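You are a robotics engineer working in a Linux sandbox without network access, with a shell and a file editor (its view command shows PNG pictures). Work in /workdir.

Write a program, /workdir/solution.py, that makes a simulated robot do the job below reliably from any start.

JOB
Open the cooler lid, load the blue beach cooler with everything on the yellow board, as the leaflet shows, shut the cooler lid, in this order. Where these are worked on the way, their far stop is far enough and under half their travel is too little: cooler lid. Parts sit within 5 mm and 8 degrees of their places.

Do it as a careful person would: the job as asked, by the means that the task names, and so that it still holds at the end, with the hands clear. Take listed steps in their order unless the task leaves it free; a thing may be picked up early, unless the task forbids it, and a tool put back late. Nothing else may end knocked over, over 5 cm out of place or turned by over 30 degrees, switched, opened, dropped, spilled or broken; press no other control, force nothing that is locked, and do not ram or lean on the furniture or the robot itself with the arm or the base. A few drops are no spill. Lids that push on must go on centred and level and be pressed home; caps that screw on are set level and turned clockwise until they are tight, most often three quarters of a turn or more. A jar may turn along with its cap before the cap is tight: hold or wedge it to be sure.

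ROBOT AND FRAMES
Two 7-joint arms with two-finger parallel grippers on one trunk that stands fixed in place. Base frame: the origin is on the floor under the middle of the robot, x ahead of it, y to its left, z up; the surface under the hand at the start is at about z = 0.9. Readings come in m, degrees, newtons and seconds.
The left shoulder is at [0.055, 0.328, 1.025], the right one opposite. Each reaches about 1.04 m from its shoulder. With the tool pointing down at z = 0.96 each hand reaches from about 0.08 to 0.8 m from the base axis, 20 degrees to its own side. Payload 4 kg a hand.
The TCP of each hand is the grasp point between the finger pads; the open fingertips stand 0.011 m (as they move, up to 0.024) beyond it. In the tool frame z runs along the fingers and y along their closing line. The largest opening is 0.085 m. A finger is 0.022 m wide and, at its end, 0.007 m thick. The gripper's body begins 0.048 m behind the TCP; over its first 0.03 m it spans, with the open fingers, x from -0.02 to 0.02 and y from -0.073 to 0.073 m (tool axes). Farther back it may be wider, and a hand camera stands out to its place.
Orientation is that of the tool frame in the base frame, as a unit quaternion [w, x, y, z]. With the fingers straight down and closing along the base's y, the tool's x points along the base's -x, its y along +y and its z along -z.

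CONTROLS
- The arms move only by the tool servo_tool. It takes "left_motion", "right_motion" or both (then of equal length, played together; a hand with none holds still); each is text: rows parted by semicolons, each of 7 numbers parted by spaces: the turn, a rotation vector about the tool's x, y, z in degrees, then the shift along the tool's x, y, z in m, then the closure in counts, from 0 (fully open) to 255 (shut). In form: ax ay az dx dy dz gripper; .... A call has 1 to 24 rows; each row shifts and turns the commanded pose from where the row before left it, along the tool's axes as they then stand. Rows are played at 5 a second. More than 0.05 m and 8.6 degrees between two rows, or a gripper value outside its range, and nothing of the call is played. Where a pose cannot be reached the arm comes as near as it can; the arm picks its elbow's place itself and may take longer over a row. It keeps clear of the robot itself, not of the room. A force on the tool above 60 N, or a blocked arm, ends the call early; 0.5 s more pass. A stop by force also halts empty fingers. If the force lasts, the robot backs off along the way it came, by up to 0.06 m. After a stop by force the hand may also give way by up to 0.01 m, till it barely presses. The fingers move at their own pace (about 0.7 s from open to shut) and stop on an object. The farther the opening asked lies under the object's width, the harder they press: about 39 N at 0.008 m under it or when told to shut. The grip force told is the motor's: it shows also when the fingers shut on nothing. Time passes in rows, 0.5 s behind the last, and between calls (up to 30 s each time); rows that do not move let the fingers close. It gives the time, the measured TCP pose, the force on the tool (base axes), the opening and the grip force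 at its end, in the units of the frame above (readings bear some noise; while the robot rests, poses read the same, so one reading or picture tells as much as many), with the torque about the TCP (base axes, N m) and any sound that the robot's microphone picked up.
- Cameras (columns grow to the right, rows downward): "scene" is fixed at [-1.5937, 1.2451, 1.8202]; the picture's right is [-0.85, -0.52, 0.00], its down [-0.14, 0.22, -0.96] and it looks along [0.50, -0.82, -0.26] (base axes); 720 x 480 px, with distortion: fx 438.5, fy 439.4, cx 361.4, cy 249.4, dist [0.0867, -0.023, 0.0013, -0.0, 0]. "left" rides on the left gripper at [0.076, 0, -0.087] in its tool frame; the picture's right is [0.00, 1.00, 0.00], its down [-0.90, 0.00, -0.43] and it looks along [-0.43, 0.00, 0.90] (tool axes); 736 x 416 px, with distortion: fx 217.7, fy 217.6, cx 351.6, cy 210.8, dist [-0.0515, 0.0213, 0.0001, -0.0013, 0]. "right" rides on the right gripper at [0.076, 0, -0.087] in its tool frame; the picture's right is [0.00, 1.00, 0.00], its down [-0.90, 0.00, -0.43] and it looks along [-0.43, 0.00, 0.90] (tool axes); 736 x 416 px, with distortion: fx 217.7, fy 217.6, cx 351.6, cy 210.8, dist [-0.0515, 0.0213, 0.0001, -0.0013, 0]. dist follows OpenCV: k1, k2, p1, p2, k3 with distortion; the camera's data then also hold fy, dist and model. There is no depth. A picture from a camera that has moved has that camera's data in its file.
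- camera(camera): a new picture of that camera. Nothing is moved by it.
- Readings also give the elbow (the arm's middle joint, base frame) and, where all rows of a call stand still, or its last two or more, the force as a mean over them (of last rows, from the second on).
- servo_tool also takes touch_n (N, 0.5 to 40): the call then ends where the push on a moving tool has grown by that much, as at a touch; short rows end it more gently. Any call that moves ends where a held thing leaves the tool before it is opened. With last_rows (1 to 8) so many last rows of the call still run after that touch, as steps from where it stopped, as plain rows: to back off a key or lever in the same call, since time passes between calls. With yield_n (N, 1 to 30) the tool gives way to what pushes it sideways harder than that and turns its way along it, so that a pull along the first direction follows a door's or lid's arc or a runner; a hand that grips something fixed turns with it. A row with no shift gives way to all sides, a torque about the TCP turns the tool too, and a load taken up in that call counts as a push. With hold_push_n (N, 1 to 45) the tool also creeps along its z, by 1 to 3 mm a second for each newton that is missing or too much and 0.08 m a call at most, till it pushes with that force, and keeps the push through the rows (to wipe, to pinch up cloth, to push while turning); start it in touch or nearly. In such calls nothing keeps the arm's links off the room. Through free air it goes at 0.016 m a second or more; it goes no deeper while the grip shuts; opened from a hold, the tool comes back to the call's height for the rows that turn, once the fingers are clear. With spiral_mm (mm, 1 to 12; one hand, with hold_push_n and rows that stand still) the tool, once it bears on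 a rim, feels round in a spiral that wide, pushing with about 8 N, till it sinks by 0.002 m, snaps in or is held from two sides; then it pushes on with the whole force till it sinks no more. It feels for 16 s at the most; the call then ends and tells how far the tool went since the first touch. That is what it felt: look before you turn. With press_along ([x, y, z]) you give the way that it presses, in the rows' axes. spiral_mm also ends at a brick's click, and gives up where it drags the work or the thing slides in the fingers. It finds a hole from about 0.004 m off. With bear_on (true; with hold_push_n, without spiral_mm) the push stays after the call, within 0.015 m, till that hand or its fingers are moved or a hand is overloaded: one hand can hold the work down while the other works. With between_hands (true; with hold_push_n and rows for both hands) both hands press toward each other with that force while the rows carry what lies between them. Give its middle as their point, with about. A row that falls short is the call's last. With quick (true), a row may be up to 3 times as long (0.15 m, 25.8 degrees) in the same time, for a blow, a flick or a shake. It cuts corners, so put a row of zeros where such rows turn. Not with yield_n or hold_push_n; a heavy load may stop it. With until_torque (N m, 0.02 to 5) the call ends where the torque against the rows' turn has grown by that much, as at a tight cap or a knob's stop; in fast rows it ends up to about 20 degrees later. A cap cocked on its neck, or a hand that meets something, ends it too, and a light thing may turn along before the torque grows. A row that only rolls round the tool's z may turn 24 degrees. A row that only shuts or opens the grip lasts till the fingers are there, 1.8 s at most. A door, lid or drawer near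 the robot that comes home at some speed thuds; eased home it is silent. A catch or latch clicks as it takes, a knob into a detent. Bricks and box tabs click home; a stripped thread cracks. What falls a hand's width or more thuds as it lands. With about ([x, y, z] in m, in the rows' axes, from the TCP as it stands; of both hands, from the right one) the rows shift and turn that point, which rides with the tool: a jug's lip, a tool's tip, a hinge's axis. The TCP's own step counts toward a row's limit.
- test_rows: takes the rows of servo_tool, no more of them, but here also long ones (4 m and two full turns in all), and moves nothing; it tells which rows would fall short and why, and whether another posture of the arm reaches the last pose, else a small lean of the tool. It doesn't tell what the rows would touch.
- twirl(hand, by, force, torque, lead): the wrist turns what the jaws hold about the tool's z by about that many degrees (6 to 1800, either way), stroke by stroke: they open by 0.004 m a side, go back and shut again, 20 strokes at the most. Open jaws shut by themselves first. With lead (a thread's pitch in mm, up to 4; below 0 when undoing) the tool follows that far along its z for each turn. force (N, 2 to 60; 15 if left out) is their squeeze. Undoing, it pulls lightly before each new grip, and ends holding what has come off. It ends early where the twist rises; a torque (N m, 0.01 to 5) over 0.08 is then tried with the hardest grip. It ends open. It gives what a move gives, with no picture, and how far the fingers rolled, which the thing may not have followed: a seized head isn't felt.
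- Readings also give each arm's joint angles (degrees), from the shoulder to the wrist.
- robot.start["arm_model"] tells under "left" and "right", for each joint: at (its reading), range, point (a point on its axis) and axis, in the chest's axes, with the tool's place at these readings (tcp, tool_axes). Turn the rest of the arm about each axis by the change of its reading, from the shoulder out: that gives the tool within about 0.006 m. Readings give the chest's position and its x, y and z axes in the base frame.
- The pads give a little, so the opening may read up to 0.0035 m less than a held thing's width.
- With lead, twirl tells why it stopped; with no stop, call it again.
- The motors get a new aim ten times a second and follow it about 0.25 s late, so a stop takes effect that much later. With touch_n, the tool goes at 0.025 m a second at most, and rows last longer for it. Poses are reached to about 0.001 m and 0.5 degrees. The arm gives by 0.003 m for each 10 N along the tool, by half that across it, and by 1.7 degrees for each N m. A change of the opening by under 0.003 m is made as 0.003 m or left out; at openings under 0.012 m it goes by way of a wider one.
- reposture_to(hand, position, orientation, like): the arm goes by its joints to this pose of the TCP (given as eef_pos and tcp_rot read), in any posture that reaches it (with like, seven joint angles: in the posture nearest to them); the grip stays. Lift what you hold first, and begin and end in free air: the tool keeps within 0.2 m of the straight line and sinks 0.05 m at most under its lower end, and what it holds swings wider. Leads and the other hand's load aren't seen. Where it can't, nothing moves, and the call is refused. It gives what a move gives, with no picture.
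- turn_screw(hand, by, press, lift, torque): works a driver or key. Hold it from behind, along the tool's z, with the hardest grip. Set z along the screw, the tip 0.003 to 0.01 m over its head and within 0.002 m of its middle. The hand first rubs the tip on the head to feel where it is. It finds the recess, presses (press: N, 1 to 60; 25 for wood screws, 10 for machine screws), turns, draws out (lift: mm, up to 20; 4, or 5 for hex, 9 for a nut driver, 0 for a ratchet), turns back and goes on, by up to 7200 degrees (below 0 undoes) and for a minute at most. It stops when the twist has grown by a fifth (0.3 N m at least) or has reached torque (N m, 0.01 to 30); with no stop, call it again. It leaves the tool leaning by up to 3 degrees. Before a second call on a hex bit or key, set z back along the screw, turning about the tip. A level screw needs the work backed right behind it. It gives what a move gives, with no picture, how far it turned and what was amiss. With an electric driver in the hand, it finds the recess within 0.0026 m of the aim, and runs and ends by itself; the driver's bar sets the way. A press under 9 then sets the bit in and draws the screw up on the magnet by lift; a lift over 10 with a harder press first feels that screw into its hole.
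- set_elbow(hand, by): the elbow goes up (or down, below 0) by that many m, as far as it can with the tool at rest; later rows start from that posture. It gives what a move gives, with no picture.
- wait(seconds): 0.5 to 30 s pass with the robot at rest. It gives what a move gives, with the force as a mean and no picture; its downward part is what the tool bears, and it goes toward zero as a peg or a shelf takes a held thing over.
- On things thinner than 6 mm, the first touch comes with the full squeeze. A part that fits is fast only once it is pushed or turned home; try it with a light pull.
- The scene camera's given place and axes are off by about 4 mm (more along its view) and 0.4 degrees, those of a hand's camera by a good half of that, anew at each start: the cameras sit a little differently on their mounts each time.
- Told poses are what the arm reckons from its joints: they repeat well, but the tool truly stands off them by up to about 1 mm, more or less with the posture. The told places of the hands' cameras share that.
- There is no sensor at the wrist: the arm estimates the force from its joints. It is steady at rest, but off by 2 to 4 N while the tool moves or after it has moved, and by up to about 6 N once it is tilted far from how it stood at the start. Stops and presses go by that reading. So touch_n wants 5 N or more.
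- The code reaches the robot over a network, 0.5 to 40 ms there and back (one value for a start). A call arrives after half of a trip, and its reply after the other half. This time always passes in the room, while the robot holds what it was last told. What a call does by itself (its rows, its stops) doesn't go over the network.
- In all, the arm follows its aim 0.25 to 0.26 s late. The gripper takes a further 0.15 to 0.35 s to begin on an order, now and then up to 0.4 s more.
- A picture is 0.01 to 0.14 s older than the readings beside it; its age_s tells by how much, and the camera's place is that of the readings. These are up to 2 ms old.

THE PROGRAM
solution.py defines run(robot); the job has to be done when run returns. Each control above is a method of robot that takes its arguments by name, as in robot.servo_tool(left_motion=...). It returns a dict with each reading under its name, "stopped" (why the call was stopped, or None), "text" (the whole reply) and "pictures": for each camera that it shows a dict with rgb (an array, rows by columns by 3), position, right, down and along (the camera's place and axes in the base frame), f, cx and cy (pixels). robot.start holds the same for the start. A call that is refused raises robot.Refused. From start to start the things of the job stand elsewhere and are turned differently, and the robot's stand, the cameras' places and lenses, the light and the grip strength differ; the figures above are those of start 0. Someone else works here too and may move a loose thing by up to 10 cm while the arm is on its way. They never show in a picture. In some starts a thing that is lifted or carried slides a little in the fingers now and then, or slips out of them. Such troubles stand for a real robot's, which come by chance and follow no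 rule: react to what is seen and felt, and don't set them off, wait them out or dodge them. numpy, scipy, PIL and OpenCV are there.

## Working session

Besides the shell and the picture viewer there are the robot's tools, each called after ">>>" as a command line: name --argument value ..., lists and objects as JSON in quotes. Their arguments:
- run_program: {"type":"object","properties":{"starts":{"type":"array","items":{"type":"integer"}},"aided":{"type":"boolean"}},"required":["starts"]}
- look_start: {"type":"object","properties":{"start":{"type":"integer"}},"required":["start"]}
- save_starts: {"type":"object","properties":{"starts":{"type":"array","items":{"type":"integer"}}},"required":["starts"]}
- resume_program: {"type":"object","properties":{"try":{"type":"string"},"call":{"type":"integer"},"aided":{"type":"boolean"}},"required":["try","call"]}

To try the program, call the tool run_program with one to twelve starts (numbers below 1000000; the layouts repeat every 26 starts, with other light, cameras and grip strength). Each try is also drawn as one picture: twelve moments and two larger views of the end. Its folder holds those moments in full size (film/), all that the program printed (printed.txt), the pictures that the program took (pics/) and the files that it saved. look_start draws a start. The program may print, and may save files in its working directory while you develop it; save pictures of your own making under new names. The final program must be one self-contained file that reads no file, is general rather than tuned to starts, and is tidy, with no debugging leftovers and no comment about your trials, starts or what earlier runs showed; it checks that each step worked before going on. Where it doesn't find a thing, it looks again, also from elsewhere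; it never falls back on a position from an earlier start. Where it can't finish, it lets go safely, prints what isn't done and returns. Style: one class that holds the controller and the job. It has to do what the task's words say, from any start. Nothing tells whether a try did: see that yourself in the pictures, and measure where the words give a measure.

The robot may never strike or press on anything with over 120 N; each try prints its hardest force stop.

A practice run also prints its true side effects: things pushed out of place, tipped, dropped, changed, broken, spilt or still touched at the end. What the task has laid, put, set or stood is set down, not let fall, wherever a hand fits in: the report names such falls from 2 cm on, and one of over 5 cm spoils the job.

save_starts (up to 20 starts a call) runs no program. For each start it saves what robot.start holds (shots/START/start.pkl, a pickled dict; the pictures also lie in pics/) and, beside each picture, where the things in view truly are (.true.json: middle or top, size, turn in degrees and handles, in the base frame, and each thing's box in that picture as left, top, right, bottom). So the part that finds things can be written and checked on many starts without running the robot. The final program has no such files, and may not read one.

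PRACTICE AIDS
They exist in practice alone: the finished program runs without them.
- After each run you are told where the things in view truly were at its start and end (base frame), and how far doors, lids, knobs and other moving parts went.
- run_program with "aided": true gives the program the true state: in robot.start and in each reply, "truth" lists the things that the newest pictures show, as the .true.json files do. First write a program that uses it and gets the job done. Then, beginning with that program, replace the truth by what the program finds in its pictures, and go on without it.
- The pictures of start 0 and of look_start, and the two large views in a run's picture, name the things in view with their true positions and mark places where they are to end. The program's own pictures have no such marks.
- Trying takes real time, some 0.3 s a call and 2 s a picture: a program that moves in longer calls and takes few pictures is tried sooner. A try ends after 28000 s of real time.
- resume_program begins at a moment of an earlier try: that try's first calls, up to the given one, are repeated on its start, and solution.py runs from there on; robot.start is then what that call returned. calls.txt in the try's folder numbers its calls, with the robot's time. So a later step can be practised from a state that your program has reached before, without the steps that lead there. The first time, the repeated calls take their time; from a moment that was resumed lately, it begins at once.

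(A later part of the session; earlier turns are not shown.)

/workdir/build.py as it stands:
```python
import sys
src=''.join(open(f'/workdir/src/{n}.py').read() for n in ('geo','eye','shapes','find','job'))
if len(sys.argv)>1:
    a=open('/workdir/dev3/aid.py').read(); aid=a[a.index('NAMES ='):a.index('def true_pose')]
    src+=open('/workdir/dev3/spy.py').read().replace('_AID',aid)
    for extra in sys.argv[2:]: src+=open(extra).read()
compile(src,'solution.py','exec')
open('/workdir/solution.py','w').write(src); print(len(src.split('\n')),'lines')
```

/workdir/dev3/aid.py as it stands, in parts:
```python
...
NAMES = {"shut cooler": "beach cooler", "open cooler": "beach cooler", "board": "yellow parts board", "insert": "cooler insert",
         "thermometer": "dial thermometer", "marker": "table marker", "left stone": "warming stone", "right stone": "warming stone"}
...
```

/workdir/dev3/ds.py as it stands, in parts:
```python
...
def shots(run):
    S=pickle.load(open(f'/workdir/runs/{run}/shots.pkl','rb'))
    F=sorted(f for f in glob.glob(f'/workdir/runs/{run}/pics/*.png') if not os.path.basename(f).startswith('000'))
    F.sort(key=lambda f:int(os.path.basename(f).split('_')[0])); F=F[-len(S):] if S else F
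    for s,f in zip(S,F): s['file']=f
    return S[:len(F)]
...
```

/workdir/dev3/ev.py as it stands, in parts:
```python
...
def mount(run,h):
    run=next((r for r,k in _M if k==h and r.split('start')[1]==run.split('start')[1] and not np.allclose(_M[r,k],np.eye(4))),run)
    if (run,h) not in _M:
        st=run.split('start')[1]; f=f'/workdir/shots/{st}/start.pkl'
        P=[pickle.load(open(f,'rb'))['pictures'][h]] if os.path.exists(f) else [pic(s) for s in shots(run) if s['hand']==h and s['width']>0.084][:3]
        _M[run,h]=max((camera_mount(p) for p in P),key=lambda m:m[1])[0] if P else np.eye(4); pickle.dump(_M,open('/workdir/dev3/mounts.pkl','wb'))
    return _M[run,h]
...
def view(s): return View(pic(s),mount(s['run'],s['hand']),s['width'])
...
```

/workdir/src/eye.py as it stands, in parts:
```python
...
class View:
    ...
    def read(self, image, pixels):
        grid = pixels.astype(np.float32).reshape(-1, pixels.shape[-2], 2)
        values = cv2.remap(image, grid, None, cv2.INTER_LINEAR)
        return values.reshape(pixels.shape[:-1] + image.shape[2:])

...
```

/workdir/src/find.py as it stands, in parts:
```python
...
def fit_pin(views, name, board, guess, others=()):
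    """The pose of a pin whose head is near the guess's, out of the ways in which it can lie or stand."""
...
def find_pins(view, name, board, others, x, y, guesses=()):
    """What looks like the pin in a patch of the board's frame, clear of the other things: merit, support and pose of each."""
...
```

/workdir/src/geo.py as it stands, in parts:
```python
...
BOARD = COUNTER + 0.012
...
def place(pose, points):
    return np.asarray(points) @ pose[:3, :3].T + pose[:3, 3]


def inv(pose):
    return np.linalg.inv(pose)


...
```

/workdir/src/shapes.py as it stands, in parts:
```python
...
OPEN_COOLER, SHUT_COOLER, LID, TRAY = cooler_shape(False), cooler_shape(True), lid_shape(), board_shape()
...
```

>>> resume_program --try "061_start161" --call 173 --aided true

```text
start 161: the program ran to its end; ended at 1084 s after 801 calls; force stops 0; side effects: none; picture: runs/064_start161/film.png
truly, at the start (base frame, m): cooler lid middle [0.653, -0.055, 1.078], turned to -0.0 degrees (shut 0.0, open 108.0); cooler insert middle [0.395, -0.018, 0.973], turned 88.0 degrees; warming stone middle [0.383, 0.177, 0.965], turned -90.0 degrees; warming stone middle [0.38, -0.183, 0.965], turned -90.0 degrees; yellow tortilla pack middle [0.38, -0.258, 0.965], turned -90.0 degrees; blue tortilla pack middle [0.384, 0.332, 0.965], turned -90.0 degrees; red tortilla pack middle [0.379, -0.338, 0.965], turned -90.0 degrees; green tortilla pack middle [0.383, 0.252, 0.965], turned -90.0 degrees; dial thermometer middle [0.434, -0.411, 0.928], turned 15.0 degrees; table marker middle [0.318, 0.419, 0.918], turned 135.0 degrees; dial middle [0.59, 0.49, 0.948], turned to 0.0 degrees (shut 0.0, open 355.0); tortilla middle [0.615, 0.25, 0.906], its own corners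 [[0.668, 0.205, 0.906], [0.66, 0.303, 0.906], [0.561, 0.295, 0.906], [0.57, 0.196, 0.906]], 100% lying open; white plate middle [0.615, 0.25, 0.91], turned -90.0 degrees; kitchen timer middle [0.59, 0.49, 0.917], turned -100.0 degrees; cooler handle middle [0.557, -0.055, 1.0], turned to 112.0 degrees (shut 112.0, open 0.0); left drawer middle [0.419, 0.305, 0.754], slid to 0.0 (shut 0.0, open 0.38)
truly, at the end (base frame, m): cooler lid middle [0.807, -0.057, 1.166], turned to 108.0 degrees (shut 0.0, open 108.0); cooler insert middle [0.655, -0.059, 0.979], turned 90.0 degrees; warming stone middle [0.655, -0.169, 0.991], turned -90.0 degrees; yellow tortilla pack middle [0.655, 0.02, 0.991], turned -90.0 degrees; blue tortilla pack middle [0.655, -0.024, 0.991], turned -89.0 degrees; red tortilla pack middle [0.654, -0.094, 0.991], turned -90.0 degrees; green tortilla pack middle [0.655, -0.137, 0.991], turned -90.0 degrees; dial thermometer middle [0.475, -0.281, 0.941], turned -42.0 degrees; table marker middle [0.318, 0.419, 0.918], turned 135.0 degrees; cooler leaflet middle [0.375, -0.69, 1.033], turned -90.0 degrees
truly, parts that move: cooler lid turns from 0 (shut) to 108 (open) degrees: -0 at the start, -0 to 108 on the way, 108 at the end; dial turns from 0 (shut) to 355 (open) degrees: 0 at the start, 0 to 0 on the way, 0 at the end; cooler handle turns from 112 (shut) to 0 (open) degrees: 112 at the start, 112 to 112 on the way, 112 at the end; left drawer slides from 0 (shut) to 380 (open) mm: 0 at the start, 0 to 0 on the way, 0 at the end; press lever turns from 0 (shut) to 183 (open) degrees: 183 at the start, 183 to 183 on the way, 183 at the end; middle drawer slides from 0 (shut) to 380 (open) mm: 0 at the start, 0 to 0 on the way, 0 at the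 end; right drawer slides from 0 (shut) to 380 (open) mm: 0 at the start, 0 to 0 on the way, 0 at the end
    lies (array([ 0.054, -0.406,  0.927]), 15.0, 90)
ROUND 0 True 0 32
drop -0.016 -0.213 -73
    lies (array([-0.02 , -0.215,  0.94 ]), -134.0, 180)
ROUND 1 True 0 56
drop -0.025 -0.325 203
    lies (array([-0.026, -0.351,  0.948]), -156.0, 117)
496 OFF pin thermometer [ 0. -2. -0.] 7
ROUND 2 True 0 46
drop 0.005 -0.308 -10
    lies (array([ 0.043, -0.287,  0.927]), -68.0, 90)
thermometer: the fingers met something on their way
   at 578 shot 26 fetch>lay_out>take
    lies (array([ 0.043, -0.287,  0.927]), -68.0, 90)
thermometer: it lay between the holders and had to be pushed out
   at 607 shot 29 fetch>lay_out>rake
    lies (array([ 0.092, -0.293,  0.919]), -76.0, 67)
ROUND 3 True 2 85
drop 0.011 -0.251 16
    lies (array([ 0.013, -0.236,  0.948]), 13.0, 116)
thermometer: it lay between the holders and had to be pushed out
   at 699 shot 39 fetch>lay_out>rake
    lies (array([ 0.074, -0.266,  0.94 ]), -5.0, 180)
thermometer: the fingers met something on their way
   at 727 shot 43 fetch>lay_out>take
    lies (array([ 0.074, -0.266,  0.94 ]), -5.0, 180)
thermometer: the fingers met something on their way
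   at 762 shot 47 fetch>lay_out>take
    lies (array([ 0.074, -0.266,  0.94 ]), -5.0, 180)
thermometer: the fingers met something on their way
   at 799 shot 51 fetch>lay_out>take
    lies (array([ 0.074, -0.266,  0.94 ]), -5.0, 180)
thermometer: the fingers met something on their way
   at 862 shot 60 fetch>lay_out>take
    lies (array([ 0.074, -0.266,  0.94 ]), -5.0, 180)
thermometer: the fingers met something on their way
   at 930 shot 69 fetch>lay_out>take
    lies (array([ 0.074, -0.266,  0.94 ]), -5.0, 180)
thermometer: it lay between the holders and had to be pushed out
   at 994 shot 77 fetch>lay_out>rake
    lies (array([ 0.093, -0.276,  0.94 ]), -42.0, 180)
thermometer: the thermometer lay where the right hand could not get at it
   at 1034 shot 85 fetch>lay_out
1072 OFF locate thermometer [-175. -179.  -18.] -107
1081 OFF pin thermometer [-184. -199.   -4.] -70
    lies (array([ 0.093, -0.276,  0.94 ]), -42.0, 180)
thermometer: the thermometer lay where the right hand could not get at it
   at 1081 shot 93 fetch>lay_out
ROUND 4 False 8 405
```

```bash
cd /workdir && python3 dev3/res2.py 0.704 -0.256 0.429 -0.187 8 marker 3 13
```

```text
1600 lines
```

>>> resume_program --try "061_start176" --call 236 --aided true

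```text
start 176: the program ran to its end; ended at 1048 s after 269 calls; force stops 0; side effects: none; picture: runs/065_start176/film.png
truly, at the start (base frame, m): cooler lid middle [0.703, -0.255, 1.078], turned to -0.0 degrees (shut 0.0, open 108.0); cooler insert middle [0.428, -0.187, 0.973], turned -90.0 degrees; warming stone middle [0.429, -0.007, 0.965], turned -90.0 degrees; warming stone middle [0.427, -0.367, 0.965], turned -90.0 degrees; yellow tortilla pack middle [0.426, -0.442, 0.965], turned -90.0 degrees; blue tortilla pack middle [0.431, 0.148, 0.965], turned -90.0 degrees; red tortilla pack middle [0.425, -0.522, 0.965], turned -90.0 degrees; green tortilla pack middle [0.43, 0.068, 0.965], turned -90.0 degrees; dial thermometer middle [0.463, -0.622, 0.928], turned 95.0 degrees; table marker middle [0.515, 0.136, 0.918], turned -139.0 degrees; yellow parts board middle [0.428, -0.187, 0.922], turned -90.0 degrees; cooler handle middle [0.607, -0.255, 1.0], turned to 112.0 degrees (shut 112.0, open 0.0); dial middle [0.64, 0.29, 0.948], turned to 0.0 degrees (shut 0.0, open 355.0); kitchen timer middle [0.64, 0.29, 0.917], turned -100.0 degrees; beach cooler middle [0.705, -0.255, 0.982], turned -90.0 degrees; middle drawer middle [0.469, -0.368, 0.754], slid to 0.0 (shut 0.0, open 0.38)
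truly, at the end (base frame, m): cooler lid middle [0.858, -0.256, 1.166], turned to 108.0 degrees (shut 0.0, open 108.0); cooler insert middle [0.706, -0.256, 0.979], turned -90.0 degrees; warming stone middle [0.706, -0.147, 0.991], turned -90.0 degrees; warming stone middle [0.705, -0.366, 0.991], turned -90.0 degrees; yellow tortilla pack middle [0.703, -0.179, 0.991], turned -90.0 degrees; blue tortilla pack middle [0.704, -0.221, 0.991], turned -90.0 degrees; red tortilla pack middle [0.705, -0.29, 0.991], turned -90.0 degrees; green tortilla pack middle [0.706, -0.335, 0.991], turned -90.0 degrees; dial thermometer middle [0.753, -0.256, 1.002], turned -90.0 degrees; table marker middle [0.41, -0.004, 0.95], turned 86.0 degrees; dial middle [0.64, 0.29, 0.948], turned to 0.0 degrees (shut 0.0, open 355.0); kitchen timer middle [0.64, 0.29, 0.917], turned -100.0 degrees
truly, parts that move: cooler lid turns from 0 (shut) to 108 (open) degrees: -0 at the start, -0 to 108 on the way, 108 at the end; cooler handle turns from 112 (shut) to 0 (open) degrees: 112 at the start, 112 to 112 on the way, 112 at the end; dial turns from 0 (shut) to 355 (open) degrees: 0 at the start, 0 to 0 on the way, 0 at the end; middle drawer slides from 0 (shut) to 380 (open) mm: 0 at the start, 0 to 0 on the way, 0 at the end; press lever turns from 0 (shut) to 183 (open) degrees: 183 at the start, 183 to 183 on the way, 183 at the end; left drawer slides from 0 (shut) to 380 (open) mm: 0 at the start, 0 to 0 on the way, 0 at the end; right drawer slides from 0 (shut) to 380 (open) mm: 0 at the start, 0 to 0 on the way, 0 at the end; kitchen scale tare button slides from 0 (shut) to 2 (open) mm: -0 at the start, -0 to -0 on the way, -0 at the end
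    lies (array([0.083, 0.324, 0.918]), -139.0, 90)
ROUND 0 True 0 53
drop -0.021 0.171 -17
marker: it found no way there; nothing moved
   at 501 shot 9 unwind>reposture>call>_answer
527 OFF locate marker [ -0. -34. -33.] 0
    lies (array([-0.008,  0.168,  0.95 ]), -107.0, 90)
ROUND 1 True 1 74
drop -0.002 0.254 173
drop trouble the part slipped out of the fingers
   at 599 shot 17 take>play>play
    lies (array([-0.001,  0.116,  0.918]), 5.0, 90)
ROUND 2 True 0 40
drop -0.009 0.177 172
698 OFF pin marker [  7. -12. -25.] -17
    lies (array([-0.023,  0.181,  0.95 ]), 81.0, 90)
marker: it lay between the holders and had to be pushed out
   at 714 shot 26 fetch>lay_out>rake
754 OFF pin marker [  3.  17. -32.] 0
    lies (array([-0.021,  0.183,  0.95 ]), 84.0, 90)
marker: it lay between the holders and had to be pushed out
   at 770 shot 29 fetch>lay_out>rake
794 OFF pin marker [  5. -11. -25.] -17
    lies (array([-0.021,  0.183,  0.95 ]), 84.0, 90)
marker: the marker lay where the left hand could not get at it
   at 794 shot 32 fetch>lay_out
819 OFF locate marker [  1. -33. -33.] 0
824 OFF pin marker [  6.  -8. -25.] -17
    lies (array([-0.021,  0.183,  0.95 ]), 84.0, 90)
marker: the marker lay where the left hand could not get at it
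   at 824 shot 35 fetch>lay_out
856 OFF pin marker [  3. -14. -32.] 0
    lies (array([-0.021,  0.183,  0.95 ]), 84.0, 90)
marker: it lay between the holders and had to be pushed out
   at 872 shot 38 fetch>lay_out>rake
903 OFF locate marker [  1. -33. -33.] 0
908 OFF pin marker [  6.  -9. -25.] -17
    lies (array([-0.021,  0.183,  0.95 ]), 86.0, 90)
marker: the marker lay where the left hand could not get at it
   at 908 shot 41 fetch>lay_out
938 OFF pin marker [  3. -16. -33.] 0
    lies (array([-0.021,  0.183,  0.95 ]), 86.0, 90)
marker: it lay between the holders and had to be pushed out
   at 955 shot 44 fetch>lay_out>rake
984 OFF locate marker [  1. -33. -33.] 0
988 OFF pin marker [  5.  -7. -17.] -31
    lies (array([-0.021,  0.183,  0.95 ]), 86.0, 90)
marker: the marker lay where the left hand could not get at it
   at 988 shot 47 fetch>lay_out
1017 OFF pin marker [  3. -16. -32.] 0
    lies (array([-0.021,  0.183,  0.95 ]), 86.0, 90)
marker: it lay between the holders and had to be pushed out
   at 1034 shot 50 fetch>lay_out>rake
ROUND 3 False 8 363
```

```bash
cd /workdir && sed -n '138,226p' src/find.py; sed -n '169,230p' src/eye.py; awk '$1>700 && $1<865' runs/064_start161/log.txt | cut -c1-230 | grep -v "move travel\|play unwind" | head -70
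```

```text
def ground(board, points):
    x, y, _ = place(inv(board), points).T
    return np.where((abs(x) < 0.105) & (abs(y) < 0.46), BOARD, COUNTER)


def rested(board, shape, pose):
    """The pose lowered or raised until the shape touches the board or the counter."""
    points = place(pose, np.linspace(shape.ends[:, 0], shape.ends[:, 1], 9).reshape(-1, 3))
    return shift(z=(ground(board, points) - points[:, 2]).max()) @ pose


def spot_pins(view, name, board, x, y):
    """Likely places of a pin in a patch of the board's frame, best first: a head with a thin grey ridge running from it."""
    step, middle = 0.0015, PARTS[name].head / 2
    spans = [np.arange(low - 0.06, high + 0.06, step) for low, high in (x, y)]
    grid = np.stack(np.meshgrid(*spans, BOARD + 0.01), -1)[:, :, 0]
    pixels = view.project(place(board, grid))
    rgb, free, orange = (view.read(image, pixels) for image in (view.rgb, view.free, view.tint("orange")))
    grey = np.clip((0.6 - cv2.cvtColor(rgb, cv2.COLOR_RGB2HSV)[..., 1]) / 0.2, 0, 1) * free
    sharp = np.log(rgb + 12) @ np.array([[1, 0, 0], [-1, -1, 0.5], [0, 1, 0]], np.float32)
    soft = cv2.GaussianBlur(sharp, (0, 0), 1.5)
    inside = np.clip(np.minimum(0.105 - abs(grid[..., 0]), 0.46 - abs(grid[..., 1])) / 0.006, 0, 1).astype(np.float32)

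    def at(image, away):
        return cv2.warpAffine(image, np.c_[np.eye(2), -away / step], image.shape[1::-1], borderMode=cv2.BORDER_REPLICATE)

    def ridge(image, away):
        strength = np.maximum(((image - at(image, away)) * (image - at(image, -away))).sum(2), 0)
        return grey * strength / (strength + 0.04)

    blob, allowed = cv2.blur(orange, (13, 13)), 1
    if name == "thermometer":
        allowed = cv2.dilate(blob, np.ones((25, 25))) < 0.45
        yellow, known = (sum(at(image * inside, away) for away in circle(0.025, count=16)) for image in (1 - grey, free))
        blob = cv2.blur(grey * inside, (9, 9)) * np.minimum(yellow / np.maximum(known, 6), 1) ** 3
    scores = []
    for along in circle(1.0, count=48):
        across = along[::-1] * [1, -1]
        line = ridge(sharp, 0.007 * across)
        stem = sum(at(line, (middle + far) * along) for far in (0.009, 0.016, 0.023, 0.03, 0.037)) / 5
        stem = np.maximum(stem - 0.5 * at(line, (middle + 0.057) * along), 0)
        scores.append(blob * (0.4 + 0.6 * stem))
        if name == "thermometer":
            slab = ridge(soft, 0.017 * along)
            disc = (at(slab, 0.009 * across) + at(slab, -0.009 * across) + ridge(soft, 0.023 * across)) / 3
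            scores[-1] = np.maximum(scores[-1], stem * disc * (0.7 + 0.3 * cv2.dilate(inside, np.ones((21, 21)))))
    best, way = allowed * np.sqrt(np.max(scores, 0)), np.argmax(scores, 0) * 7.5
    peaks = (best == cv2.dilate(best, np.ones((21, 21)))) & (best > 0.35)
    peaks &= (abs(grid[..., :2] - [np.mean(x), np.mean(y)]) < [np.ptp(x) / 2, np.ptp(y) / 2]).all(2)
    found = [(score, board @ shift(*point) @ turn("z", yaw + 180) @ turn("y", 90) @ shift(z=-middle))
             for score, point, yaw in zip(best[peaks], grid[peaks], way[peaks])]
    return sorted(found, key=lambda item: -item[0])


def fit_pin(views, name, board, guess, others=()):
    """The pose of a pin whose head is near the guess's, out of the ways in which it can lie or stand."""
    part, middle = PARTS[name], PARTS[name].head / 2
    head = shift(*place(guess, [0, 0, middle]))
    rolls = (0, 90) if name == "marker" else (0,)
    x, y, _ = np.abs(place(inv(board), head[:3, 3]))
    hooked = [(0, 0.032), (34, 0.007), (71, 0.027), (90, 0.032)] if x < 0.07 and 0.14 < y < 0.38 else []
    families = [(lift, [turn("z", yaw) @ turn("y", 90 + tilt) @ turn("z", roll) for yaw in range(0, 360, 6)])
                for tilt, lift in [(0, 0), (-17, 0), (-32, 0), (20, 0), *hooked] for roll in rolls]
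    families.append((0, [turn("z", spin) @ turn("y", 180) for spin in range(0, 180, 15 if name == "marker" else 180)]))
    body, yellow = np.r_[part.spots, lattice(z=0.015, step=0.005) - [0, 0, 0.024]], views[-1].tint("yellow")
    fits = []
    for rank, (lift, attitudes) in enumerate(families):
        poses = [shift(z=lift) @ rested(board, part.shape, head @ attitude @ shift(z=-middle)) for attitude in attitudes]
        spread = (0.4, 2, 2, 4, 0.7, 0) if rank == 0 else (1, 2, 2, 4, 3, 6 * (name == "marker"))
        for score, pose in search(views, part.shape, poses, lattice(0.012, 0.012, 0, 0.0015), others, pitch=3, blur=0.7)[:2]:
            pose, support = fit(views, part.shape, pose, spread, others, about=(0, 0, middle))
            bare = views[-1].read(yellow, views[-1].project(place(pose, body))).mean()
            orange = shade(views[-1], part, pose, "orange")
            support *= min(1, 0.4 + 1.5 * (orange if name == "marker" else 0.8 - orange))
            likely = 0.08 * pose[:3, 2] @ guess[:3, 2] + 0.03 * (rank == 0)
            fits.append((support + score - 0.3 * bare + likely, pose, support))
    return max(fits, key=lambda item: item[0])[1:]


def find_pins(view, name, board, others, x, y, guesses=()):
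    """What looks like the pin in a patch of the board's frame, clear of the other things: merit, support and pose of each."""
    spots = spot_pins(view, name, board, x, y)
    for other, where in others:
        eye = place(inv(where), view.pose[:3, 3])
        spots = [spot for spot in spots if not other.covers(eye, place(inv(where) @ spot[1], [[0, 0, 0]]))[0]]
    fits = [(score, *fit_pin([view], name, board, guess)) for score, guess in spots[:3] + [(0.45, guess) for guess in guesses]]
    return [(2 * score + support, support, pose) for score, pose, support in fits]
def lattice(x=0.0, y=0.0, z=0.0, step=0.002):
    axes = [np.arange(-int(half / step), int(half / step) + 1) * step for half in (x, y, z)]
    return np.stack(np.meshgrid(*axes), -1).reshape(-1, 3)


def search(views, shape, poses, shifts, others=(), pitch=5, blur=1.0, toll=0.0):
    """For each pose, the shift (base axes) at which the pictures' edges run most like the shape's; best first.

    The toll is what each metre of shift takes off the score."""
    fields = [cv2.GaussianBlur(view.grain * view.free[..., None], (0, 0), blur) for view in views]
    found = []
    for pose in poses:
        total, count = np.zeros(len(shifts)), 12
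        for view, field in zip(views, fields):
            points, normals = view.outline(shape, pose, pitch, others)
            if len(points):
                doubled = np.c_[normals[:, 0] ** 2 - normals[:, 1] ** 2, 2 * normals[:, 0] * normals[:, 1]]
                pixels = view.project((points + shifts[:, None]).astype(np.float32))
                total += (view.read(field, pixels) * doubled).sum((1, 2))
                count += len(points)
        scores = total / count - toll * np.linalg.norm(shifts, axis=1)
        found.append((scores.max(), shift(*shifts[scores.argmax()]) @ pose))
    return sorted(found, key=lambda item: -item[0])


def fit(views, shape, guess, spread, others=(), reaches=(3, 2, 1.5, 1.5), about=(0, 0, 0)):
    """Draws a shape onto the pictures' edges. The spread (mm and degrees, own axes) says how far it may go.

    Gives the pose and the share of the shape's visible edges that the pictures bear out."""
    scale, pivot = np.asarray(spread) * np.repeat([0.001, np.pi / 180], 3), shift(*about)
    change, support = np.zeros(6), 0.0

    def posed(amounts):
        return guess @ pivot @ nudge(amounts * scale) @ inv(pivot)

    for reach in reaches:
        pose = posed(change)
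        slopes, misses, qualities = [], [], []
        for view in views:
            points, normals = view.outline(shape, pose, 2.5, others)
            if len(points):
                pixels, local = view.project(points), place(inv(pose), points)
                moved = [view.project(place(posed(change + 1e-3 * axis), local)) for axis in np.eye(6)]
                slopes.append(((np.array(moved) - pixels) * normals).sum(2).T / 1e-3)
                miss, quality = view.nearest_edges(pixels, normals, reach)
                misses.append(miss)
                qualities.append(quality)
        if sum(map(len, misses)) < 12:
            return guess, 0.0
        slopes, misses, qualities = map(np.concatenate, (slopes, misses, qualities))
        step = np.zeros(6)
        for width in (reach, reach / 2, reach / 3, reach / 3):
            weights = qualities / (1 + ((misses - slopes @ step) / width) ** 2) ** 2
            step = np.linalg.solve(slopes.T * weights @ slopes + np.eye(6), slopes.T @ (weights * misses) - change)
        change += step
        support = np.mean(np.minimum(qualities / 0.5, 1) / (1 + (misses - slopes @ step) ** 4))
    return posed(change), support
 702.3 back_off back_off r [ 0.433 -0.26   1.14 ] e [-2.  -0.5  0. ] F [1.8, 2.0, 0.6] w 0.0 31.5 J [-11  10 -27  79   5  92  74] 
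 703.8 grip back_off r [ 0.431 -0.26   1.14 ] e [ 0.4 -0.5  0.3] F [1.3, 2.4, 1.3] w 0.0848 0.0 J [-11  10 -27  79   5  92  74] 
 706.3   LOOK 40 thermometer there<insist
 710.8   LOOK 41 thermometer locate_pin<locate_pin
 710.8      locate thermometer [0.456, -0.271, 0.941] -5.0 180 err [ 2.  0. -0.] 0
 713.9   LOOK 42 thermometer see_pin<see_pin
 713.9      pin thermometer [0.456, -0.271, 0.941] -5.0 180 err [ 0.9 -1.5 -0.6] -2
 721.3 move lay_out r [ 0.408 -0.19   0.991] e [0.5 0.1 0.5] F [-0.6, -0.8, -0.2] w 0.016 0.0 J [  63   40    0  107   54   92 -154] 
 721.3   LOOK 43 thermometer see_pin<see_pin
 721.3      pin thermometer [0.456, -0.271, 0.941] -5.0 180 err [ 0.6 -1.3 -0.6] -1
 724.9 move lay_out r [ 0.434 -0.234  0.973] e [-0.1  0.  -0.4] F [-0.9, -1.2, -1.5] w 0.016 0.1 J [  60   42    2  112   59   86 -158] 
 726.3 feel take r [ 0.448 -0.259  0.966] e [-9.6 16.7  6. ] F [-0.2, 0.0, -0.7] w 0.016 0.1 J [  58   42    3  113   60   85 -158] stopped in row 4 (right hand): the force on the tool changed by as much as was asked; the commande
 727.3 feel take r [ 0.448 -0.259  0.966] e [-9.6 16.8  5.6] F [-1.2, 0.0, 0.0] w 0.016 0.0 J [  59   42    3  113   60   85 -158] stopped in row 2 (right hand): the force on the tool changed by as much as was asked; the commanded
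 727.3 TROUBLE the fingers met something on their way ['fetch', 'lay_out', 'take']
 729.8 back_off back_off r [ 0.439 -0.242  1.14 ] e [0.2 0.3 0.2] F [-2.1, 0.3, 0.6] w 0.016 0.1 J [  59   23    4  104   61   99 -134] 
 731.5 grip back_off r [ 0.439 -0.242  1.14 ] e [-0.3 -0.7  0. ] F [-1.7, 0.7, -0.5] w 0.0851 0.1 J [  59   23    4  104   61   99 -134] 
 734.2 unwind limber r [ 0.35 -0.28  1.26] e [ 0.5  0.5 -0.6] F [0.4, 2.9, -1.2] w 0.0851 0.0 J [ 46 -12  22  78  10  99 -72] 
 742.1   LOOK 44 thermometer there<insist
 746.0   LOOK 45 thermometer locate_pin<locate_pin
 746.0      locate thermometer [0.456, -0.271, 0.941] -5.0 180 err [ 2.5 -0.7  0.1] -2
 749.4   LOOK 46 thermometer see_pin<see_pin
 749.4      pin thermometer [0.456, -0.271, 0.941] -5.0 180 err [ 1.3 -0.9 -0.6] -1
 756.6 move lay_out r [ 0.409 -0.188  0.989] e [ 0.  -0.4 -0.4] F [-0.1, -1.5, -0.9] w 0.0157 0.0 J [  65   42    3  106   53   92 -152] 
 756.6   LOOK 47 thermometer see_pin<see_pin
 756.6      pin thermometer [0.456, -0.271, 0.941] -5.0 180 err [ 0.  -0.8 -0.1] -1
 760.1 move lay_out r [ 0.433 -0.234  0.974] e [ 0.3 -0.5 -0.4] F [-0.2, -0.5, 0.9] w 0.0157 0.0 J [  61   42    5  112   58   85 -156] 
 761.5 feel take r [ 0.448 -0.259  0.966] e [-8.1 15.9  4.8] F [-0.3, -1.0, 0.5] w 0.0157 0.1 J [  60   42    6  113   59   83 -157] stopped in row 5 (right hand): the force on the tool changed by as much as was asked; the command
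 762.5 feel take r [ 0.448 -0.259  0.966] e [-8.  15.9  5.3] F [-0.1, 0.0, 1.0] w 0.0157 0.1 J [  60   42    6  113   59   83 -157] stopped in row 2 (right hand): the force on the tool changed by as much as was asked; the commande
 762.5 TROUBLE the fingers met something on their way ['fetch', 'lay_out', 'take']
 765.0 back_off back_off r [ 0.44  -0.243  1.14 ] e [-0.7  1.1  0.3] F [-0.3, -1.7, -1.9] w 0.0157 0.1 J [  61   23    7  104   61   98 -133] 
 766.7 grip back_off r [ 0.439 -0.242  1.14 ] e [ 0.   0.3 -0.5] F [0.0, -2.0, -1.9] w 0.0851 0.1 J [  62   23    7  104   61   98 -134] 
 769.4 unwind limber r [ 0.35 -0.28  1.26] e [ 0.3 -0.8  0.3] F [0.1, 2.4, -0.2] w 0.0851 0.1 J [ 49 -12  24  78  11  99 -73] 
 777.3   LOOK 48 thermometer there<insist
 781.9   LOOK 49 thermometer locate_pin<locate_pin
 781.9      locate thermometer [0.456, -0.271, 0.941] -5.0 180 err [ 2.1 -0.4  0. ] -1
 784.7   LOOK 50 thermometer see_pin<see_pin
 784.7      pin thermometer [0.456, -0.271, 0.941] -5.0 180 err [ 0.9 -0.9 -0.3] -1
 792.4 move lay_out r [ 0.408 -0.189  0.99 ] e [ 0.9  0.9 -0.3] F [0.3, -0.9, -1.2] w 0.016 0.1 J [  69   41    8  107   52   89 -151] 
 792.4   LOOK 51 thermometer see_pin<see_pin
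 792.4      pin thermometer [0.456, -0.271, 0.941] -5.0 180 err [ 0.5 -1.6 -0.3] -1
 796.7 move lay_out r [ 0.434 -0.234  0.974] e [-0.7 -0.4  0.1] F [-1.1, -0.3, -0.4] w 0.016 0.1 J [  65   42   10  112   56   82 -154] 
 798.1 feel take r [ 0.448 -0.259  0.966] e [-9.3 16.9  4.6] F [0.0, 1.0, -0.9] w 0.016 0.0 J [  64   42   11  113   57   81 -154] stopped in row 5 (right hand): the force on the tool changed by as much as was asked; the commanded
 799.1 feel take r [ 0.448 -0.259  0.966] e [-9.4 16.7  4.9] F [-0.8, 1.0, -0.4] w 0.016 0.0 J [  64   42   11  113   57   81 -154] stopped in row 2 (right hand): the force on the tool changed by as much as was asked; the commande
 799.1 TROUBLE the fingers met something on their way ['fetch', 'lay_out', 'take']
 801.4 back_off back_off r [ 0.439 -0.242  1.14 ] e [-1.2  1.3  0.7] F [-2.0, 1.6, -1.4] w 0.016 0.1 J [  66   23   12  104   60   96 -132] 
 802.9 grip back_off r [ 0.438 -0.241  1.141] e [-0.1  0.   0. ] F [-1.9, 1.5, -1.5] w 0.0851 0.1 J [  66   23   12  104   60   96 -132] 
 805.6 unwind limber r [ 0.35 -0.28  1.26] e [-0.3  0.1 -0.4] F [2.5, 0.9, -0.3] w 0.0851 0.0 J [ 56 -13  28  79  14  99 -75] 
 813.7   LOOK 52 thermometer there<insist
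 817.6   LOOK 53 thermometer locate_pin<locate_pin
 820.9   LOOK 54 thermometer locate_pin<locate_pin
 824.3   LOOK 55 thermometer locate_pin<locate_pin
 827.7   LOOK 56 thermometer locate_pin<locate_pin
 831.4 unwind park r [ 0.35 -0.35  1.26] e [-0.6 -0.1  0.2] F [0.3, 2.9, 0.7] w 0.0851 0.1 J [ -6 -11   1  78  -2  98   0] 
 835.9   LOOK 57 thermometer locate_pin<locate_pin
 839.3   LOOK 58 thermometer locate_pin<locate_pin
 839.3      locate thermometer [0.456, -0.271, 0.941] -5.0 180 err [ 2.  -0.2  0.2] -1
 842.6 unwind park l [0.35 0.35 1.26] e [ 0.  -0.1  0.6] F [-0.4, -1.7, -0.4] w 0.0851 0.1 J [ -4 -11   1  78  -2  97  -1] 
 847.2   LOOK 59 thermometer see_pin<see_pin
 847.2      pin thermometer [0.456, -0.271, 0.941] -5.0 180 err [ 1.5 -1.1 -0.2] -2
 855.3 move lay_out r [ 0.409 -0.189  0.991] e [ 0.5 -0.4  0.6] F [-0.5, 0.4, -1.5] w 0.016 0.1 J [  68   41    8  106   51   89 -150] 
 855.3   LOOK 60 thermometer see_pin<see_pin
 855.3      pin thermometer [0.456, -0.271, 0.941] -5.0 180 err [ 0.9 -1.7 -1.3] -2
 859.8 move lay_out r [ 0.434 -0.235  0.973] e [-0.3  0.  -0.3] F [-1.3, -1.0, -0.2] w 0.016 0.0 J [  65   41   10  113   56   81 -156] 
 861.2 feel take r [ 0.448 -0.26   0.965] e [-9.7 16.9  5.4] F [-2.0, -0.5, -0.7] w 0.016 0.1 J [  64   41   11  114   57   80 -156] stopped in row 5 (right hand): the force on the tool changed by as much as was asked; the command
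 862.3 feel take r [ 0.448 -0.26   0.965] e [-9.4 16.8  4.9] F [-2.2, -0.5, -1.1] w 0.016 0.0 J [  64   41   11  114   57   80 -156] stopped in row 3 (right hand): the force on the tool changed by as much as was asked; the command
 862.3 TROUBLE the fingers met something on their way ['fetch', 'lay_out', 'take']
 864.8 back_off back_off r [ 0.439 -0.243  1.14 ] e [-1.9  0.5  0.2] F [-0.1, 0.2, -1.5] w 0.016 0.0 J [  65   22   12  105   59   96 -133] 
```

```bash
cd /workdir && cat > dev3/y2.py <<'E'
exec(open('/workdir/dev3/ev.py').read())
run='064_start161'; S=shots(run)
ims=[]
for i in (42,43,47,77):
    s=S[i]; print(i,s['tag'],s['tcp'].round(2).tolist(),s['width']); ims.append(cv2.imread(s['file']))
cv2.imwrite('/workdir/v/b.png',np.vstack([np.hstack(ims[:2]),np.hstack(ims[2:])]))
E
python3 dev3/y2.py; awk '$1>925 && $1<1040' runs/064_start161/log.txt | cut -c1-200 | grep "feel\|TROUBLE"; awk '$1>560 && $1<580' runs/064_start161/log.txt | cut -c1-200
```

```text
42 see_pin<see_pin [[0.97, -0.0, 0.25, 0.39], [0.09, -0.94, -0.34, -0.21], [0.24, 0.35, -0.91, 1.1], [0.0, 0.0, 0.0, 1.0]] 0.0848
43 see_pin<see_pin [[0.13, -0.87, 0.48, 0.41], [-0.26, -0.5, -0.83, -0.19], [0.96, -0.02, -0.29, 0.99], [0.0, 0.0, 0.0, 1.0]] 0.016
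47 see_pin<see_pin [[0.14, -0.87, 0.48, 0.41], [-0.24, -0.5, -0.83, -0.19], [0.96, -0.0, -0.27, 0.99], [0.0, 0.0, 0.0, 1.0]] 0.0157
77 see_pin<see_pin [[0.97, -0.0, 0.26, 0.39], [0.09, -0.94, -0.33, -0.21], [0.24, 0.35, -0.91, 1.1], [0.0, 0.0, 0.0, 1.0]] 0.0851
 928.8 feel take r [ 0.449 -0.26   0.965] e [-8.8 16.8  5.2] F [-1.2, 0.9, 1.3] w 0.016 0.0 J [  64   42   11  113   57   80 -155] stopped in row 4 (right hand): the force on the tool changed by as mu
 929.7 feel take r [ 0.449 -0.26   0.965] e [-8.6 16.9  4.8] F [-0.9, 1.8, 1.9] w 0.016 0.0 J [  64   42   11  113   57   80 -155] stopped in row 2 (right hand): the force on the tool changed by as mu
 929.7 TROUBLE the fingers met something on their way ['fetch', 'lay_out', 'take']
 990.5 feel rake r [ 0.387 -0.259  0.94 ] e [0.7 0.4 0.2] F [2.0, 1.6, 0.7] w 0.0 31.1 J [  6  12  -6 115   2  53  76] 
 993.8 feel rake r [ 0.457 -0.26   0.94 ] e [-0.   0.4  0.2] F [-1.7, 1.6, 0.6] w 0.0 31.1 J [  8  20  -3 104   1  57  78] 
 993.8 TROUBLE it lay between the holders and had to be pushed out ['fetch', 'lay_out', 'rake']
1033.7 TROUBLE the thermometer lay where the right hand could not get at it ['fetch', 'lay_out']
 560.8 move lay_out r [ 0.406 -0.315  1.039] e [ 0.1  0.1 -0. ] F [0.7, 1.1, 0.7] w 0.0301 0.1 J [  8   6   6 101  -1  73 -12] 
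 561.9 move lay_out r [ 0.406 -0.315  1.119] e [-0.1  0.3 -0.3] F [0.0, 1.5, 0.5] w 0.0301 0.1 J [  8   4   6  89  -1  87 -12] 
 561.9 STEP thermometer
 563.4 move travel r [ 0.337 -0.324  1.179] e [-0.2 -0.2  0.3] F [-0.5, 1.5, 1.4] w 0.0848 0.2 J [ 12 -16   6  97   3  84  -5] 
 563.4   LOOK 24 thermometer locate_pin<locate_pin
 563.4      locate thermometer [0.425, -0.291, 0.928] -68.0 90 err [ 1.3 -0.4 -0.4] 0
 567.2 move travel r [ 0.347 -0.237  1.097] e [-0.6  1.  -0.1] F [1.2, 1.9, 0.2] w 0.0848 0.0 J [ 18  -2 -23 104  24  80 -43] 
 567.2   LOOK 25 thermometer see_pin<see_pin
 567.2      pin thermometer [0.425, -0.291, 0.928] -68.0 90 err [ 1.8 -1.6 -0.4] 0
 573.1 move lay_out r [ 0.422 -0.295  1.025] e [ 0.5 -1.3  0.3] F [0.6, 1.7, 1.2] w 0.0163 0.0 J [ 24  -1  24 114  -6  53  24] 
 573.1   LOOK 26 thermometer see_pin<see_pin
 573.1      pin thermometer [0.425, -0.291, 0.928] -68.0 90 err [ 0.6 -0.  -0.4] 0
 576.3 move lay_out r [ 0.434 -0.288  0.972] e [ 0.4  0.5 -0.2] F [0.9, 2.0, 0.0] w 0.0163 0.1 J [ 24   5  23 119 -11  43  27] 
 577.2 feel take r [ 0.441 -0.285  0.943] e [-7.3 -2.3 27.3] F [0.4, 1.4, 0.7] w 0.0163 0.1 J [ 23   5  23 119 -11  43  28] stopped in row 2 (right hand): the force on the tool changed by as much as w
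 578.2 feel take r [ 0.441 -0.285  0.943] e [-7.  -2.1 27.3] F [0.3, 1.3, 0.9] w 0.0163 0.1 J [ 23   5  23 119 -11  43  27] stopped in row 2 (right hand): the force on the tool changed by as much as w
 578.2 TROUBLE the fingers met something on their way ['fetch', 'lay_out', 'take']
```

View /workdir/v/b.png

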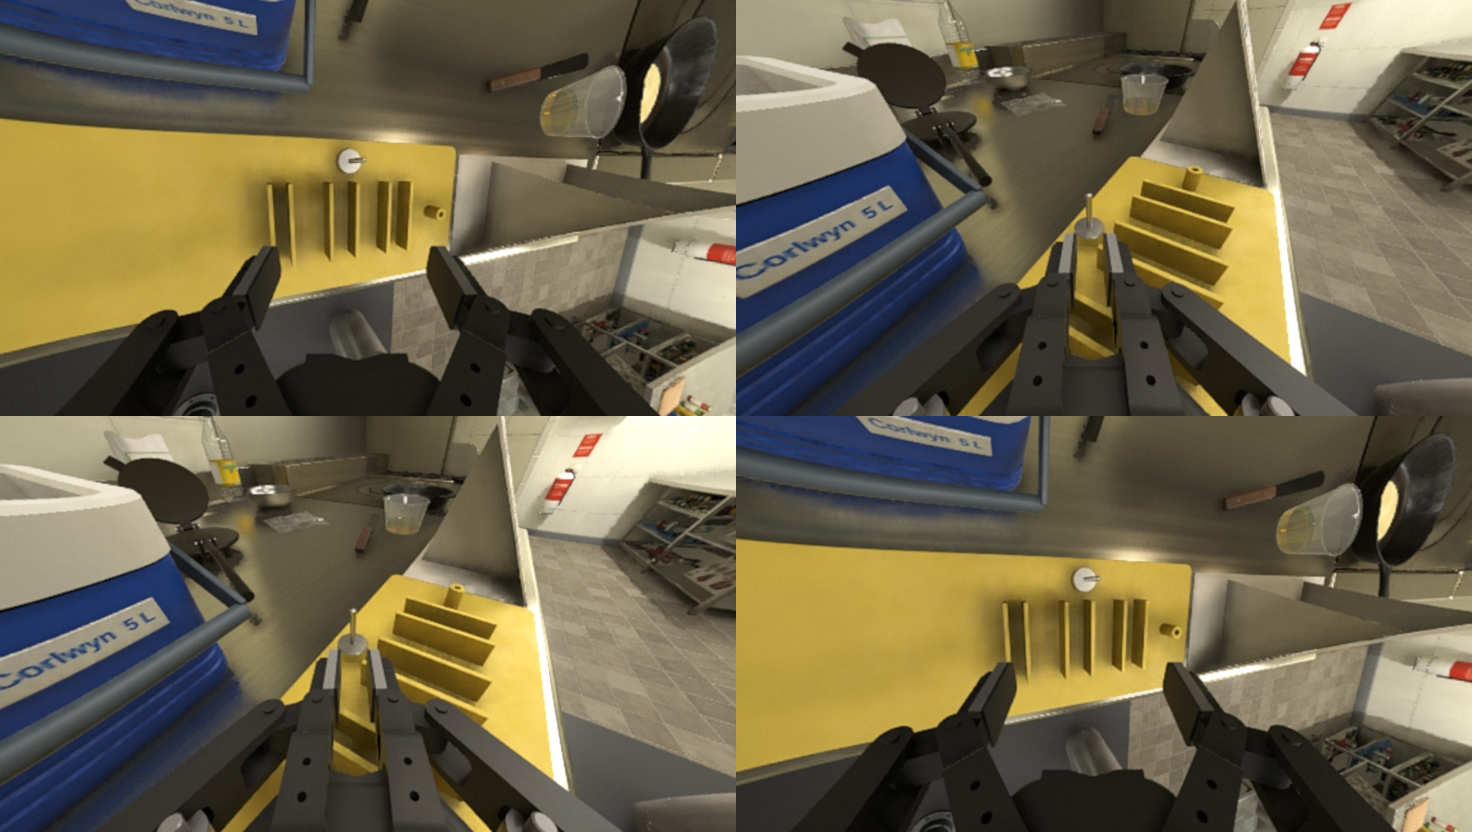

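```bash
cd /workdir && nproc && cp src/find.py src_old/find_062.py && cat dev3/ds.py && sed -n 86,112p src/eye.py && cat > dev3/y3.py <<'E'
# replay of the pin looks: study (single view) and the two-view fit
exec(open('/workdir/dev3/ev.py').read())
from multiprocessing import Pool
import glob
cv2.setNumThreads(1)
if len(sys.argv)>2: exec(open(sys.argv[2]).read())
def truth(s,name):
    t=[t for t in s['truth'] if t['name']==NAMES[name]]
    return t[0] if t else None
def err(s,name,pose):
    t=truth(s,name)
    if t is None: return (np.nan,np.nan)
    e=np.linalg.norm(place(pose,[0,0,t['size'][2]/2-0.044])-t['centre'])*1000
    return round(e,1),round(np.degrees(np.arccos(np.clip(pose[2,2],-1,1)))-t.get('tilt',0))
def one(a):
    run,i=a; S=shots(run); 
    for s in S: s['run']=run
    l,s=S[i-1],S[i]; name='marker' if 'marker' in s['name'] else 'thermometer'; board=s['board']; t=truth(s,name)
    if t is None: return None
    x,y,z=place(inv(board),t['centre'])
    f=find_pins(view(l),name,board,[],(x-0.07,x+0.07),(y-0.07,y+0.07))
    if not f: return run,i,name,(round(x,3),round(y,3),round(z-BOARD,3),t.get('tilt')),None,None,None
    near=max(f,key=lambda q:q[0])[2]; e0=err(l,name,near)
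    v=view(s); px,py,_=place(inv(board),near[:3,3])
    _,sup,pose=max(find_pins(v,name,board,[],(px-0.06,px+0.06),(py-0.06,py+0.06),[near]),key=lambda q:q[0]+q[1]); e1=(*err(s,name,pose),round(sup,2))
    e2=None
    if i+1<len(S) and S[i+1]['tag']=='see_pin<see_pin' and S[i+1]['width']<0.06:
        v2=view(S[i+1]); pose,sup=fit_pin([v,v2],name,board,pose,[(TRAY,board)]); e2=(*err(S[i+1],name,pose),round(sup,2))
    return run,i,name,(round(x,3),round(y,3),round(z-BOARD,3),t.get('tilt')),e0,e1,e2
jobs=[]
for d in sorted(glob.glob('/workdir/runs/0[4-9]*/shots.pkl')):
    run=d.split('/')[3]
    if run<'050': continue
    S=shots(run)
    jobs+=[(run,i) for i in range(1,len(S)) if S[i]['tag']=='see_pin<see_pin' and S[i-1]['tag']=='locate_pin<locate_pin' and S[i]['width']>0.08 and 'file' in S[i]]
    if jobs and jobs[-1][0]==run: mount(run,'left'),mount(run,'right')
print(len(jobs))
with Pool() as p: R=[r for r in p.map(one,jobs,chunksize=2) if r]
pickle.dump(R,open(sys.argv[1],'wb'))
E
time python3 dev3/y3.py /tmp/old.pkl
```

```text
2
import pickle,glob,json,cv2,numpy as np,os
def shots(run):
    S=pickle.load(open(f'/workdir/runs/{run}/shots.pkl','rb'))
    F=sorted(f for f in glob.glob(f'/workdir/runs/{run}/pics/*.png') if not os.path.basename(f).startswith('000'))
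    F.sort(key=lambda f:int(os.path.basename(f).split('_')[0])); F=F[-len(S):] if S else F
    for s,f in zip(S,F): s['file']=f
    return S[:len(F)]
def pic(s):
    p=dict(s['pic']); p['rgb']=cv2.imread(s['file'])[:,:,::-1].copy(); return p
class View:
    """A picture of a hand's camera, with the means to compare shapes with it."""

    def __init__(self, picture, mount, opening):
        self.pose = shift(*picture["position"])
        axes = np.array([picture["right"], picture["down"], picture["along"]]).T
        self.pose[:3, :3] = Rotation.from_matrix(axes).as_matrix()
        self.tool = self.pose @ inv(CAMERA)
        self.pose = self.pose @ mount
        self.focal = np.array([picture["f"], picture.get("fy", picture["f"])])
        self.centre = np.array([picture["cx"], picture["cy"]])
        self.lens = np.array(picture.get("dist", np.zeros(5)), float)
        self.rgb = cv2.GaussianBlur(picture["rgb"].astype(np.float32), (0, 0), 0.6)
        self.hsv, self.tints = cv2.cvtColor(self.rgb, cv2.COLOR_RGB2HSV), {}
        dx, dy = (cv2.Sobel(self.rgb, cv2.CV_32F, *order, scale=1 / 8) for order in ((1, 0), (0, 1)))
        xx, yy, xy = (dx * dx).mean(2), (dy * dy).mean(2), (dx * dy).mean(2)
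        energy = xx + yy
        self.grain = np.dstack([xx - yy, 2 * xy]) / (0.5 * (energy + cv2.dilate(energy, np.ones((3, 3)))) + 6)[..., None]
        self.free = np.ones(energy.shape, np.float32)
        self.free[[0, 1, -2, -1]] = self.free[:, [0, 1, -2, -1]] = 0
        if opening is not None:
            share = np.clip(opening / OPENING, 0, 1)
            half = share * FINGERS[0] + (1 - share) * FINGERS[1]
            outline = self.project(place(self.tool, np.r_[half, half[::-1] * [1, -1, 1]]))
            cv2.fillPoly(self.free, [outline.round().astype(np.int32)], 0)
            self.free = cv2.erode(self.free, np.ones((7, 7)))

202
real	6m8.794s
user	11m49.465s
sys	0m2.146s
```

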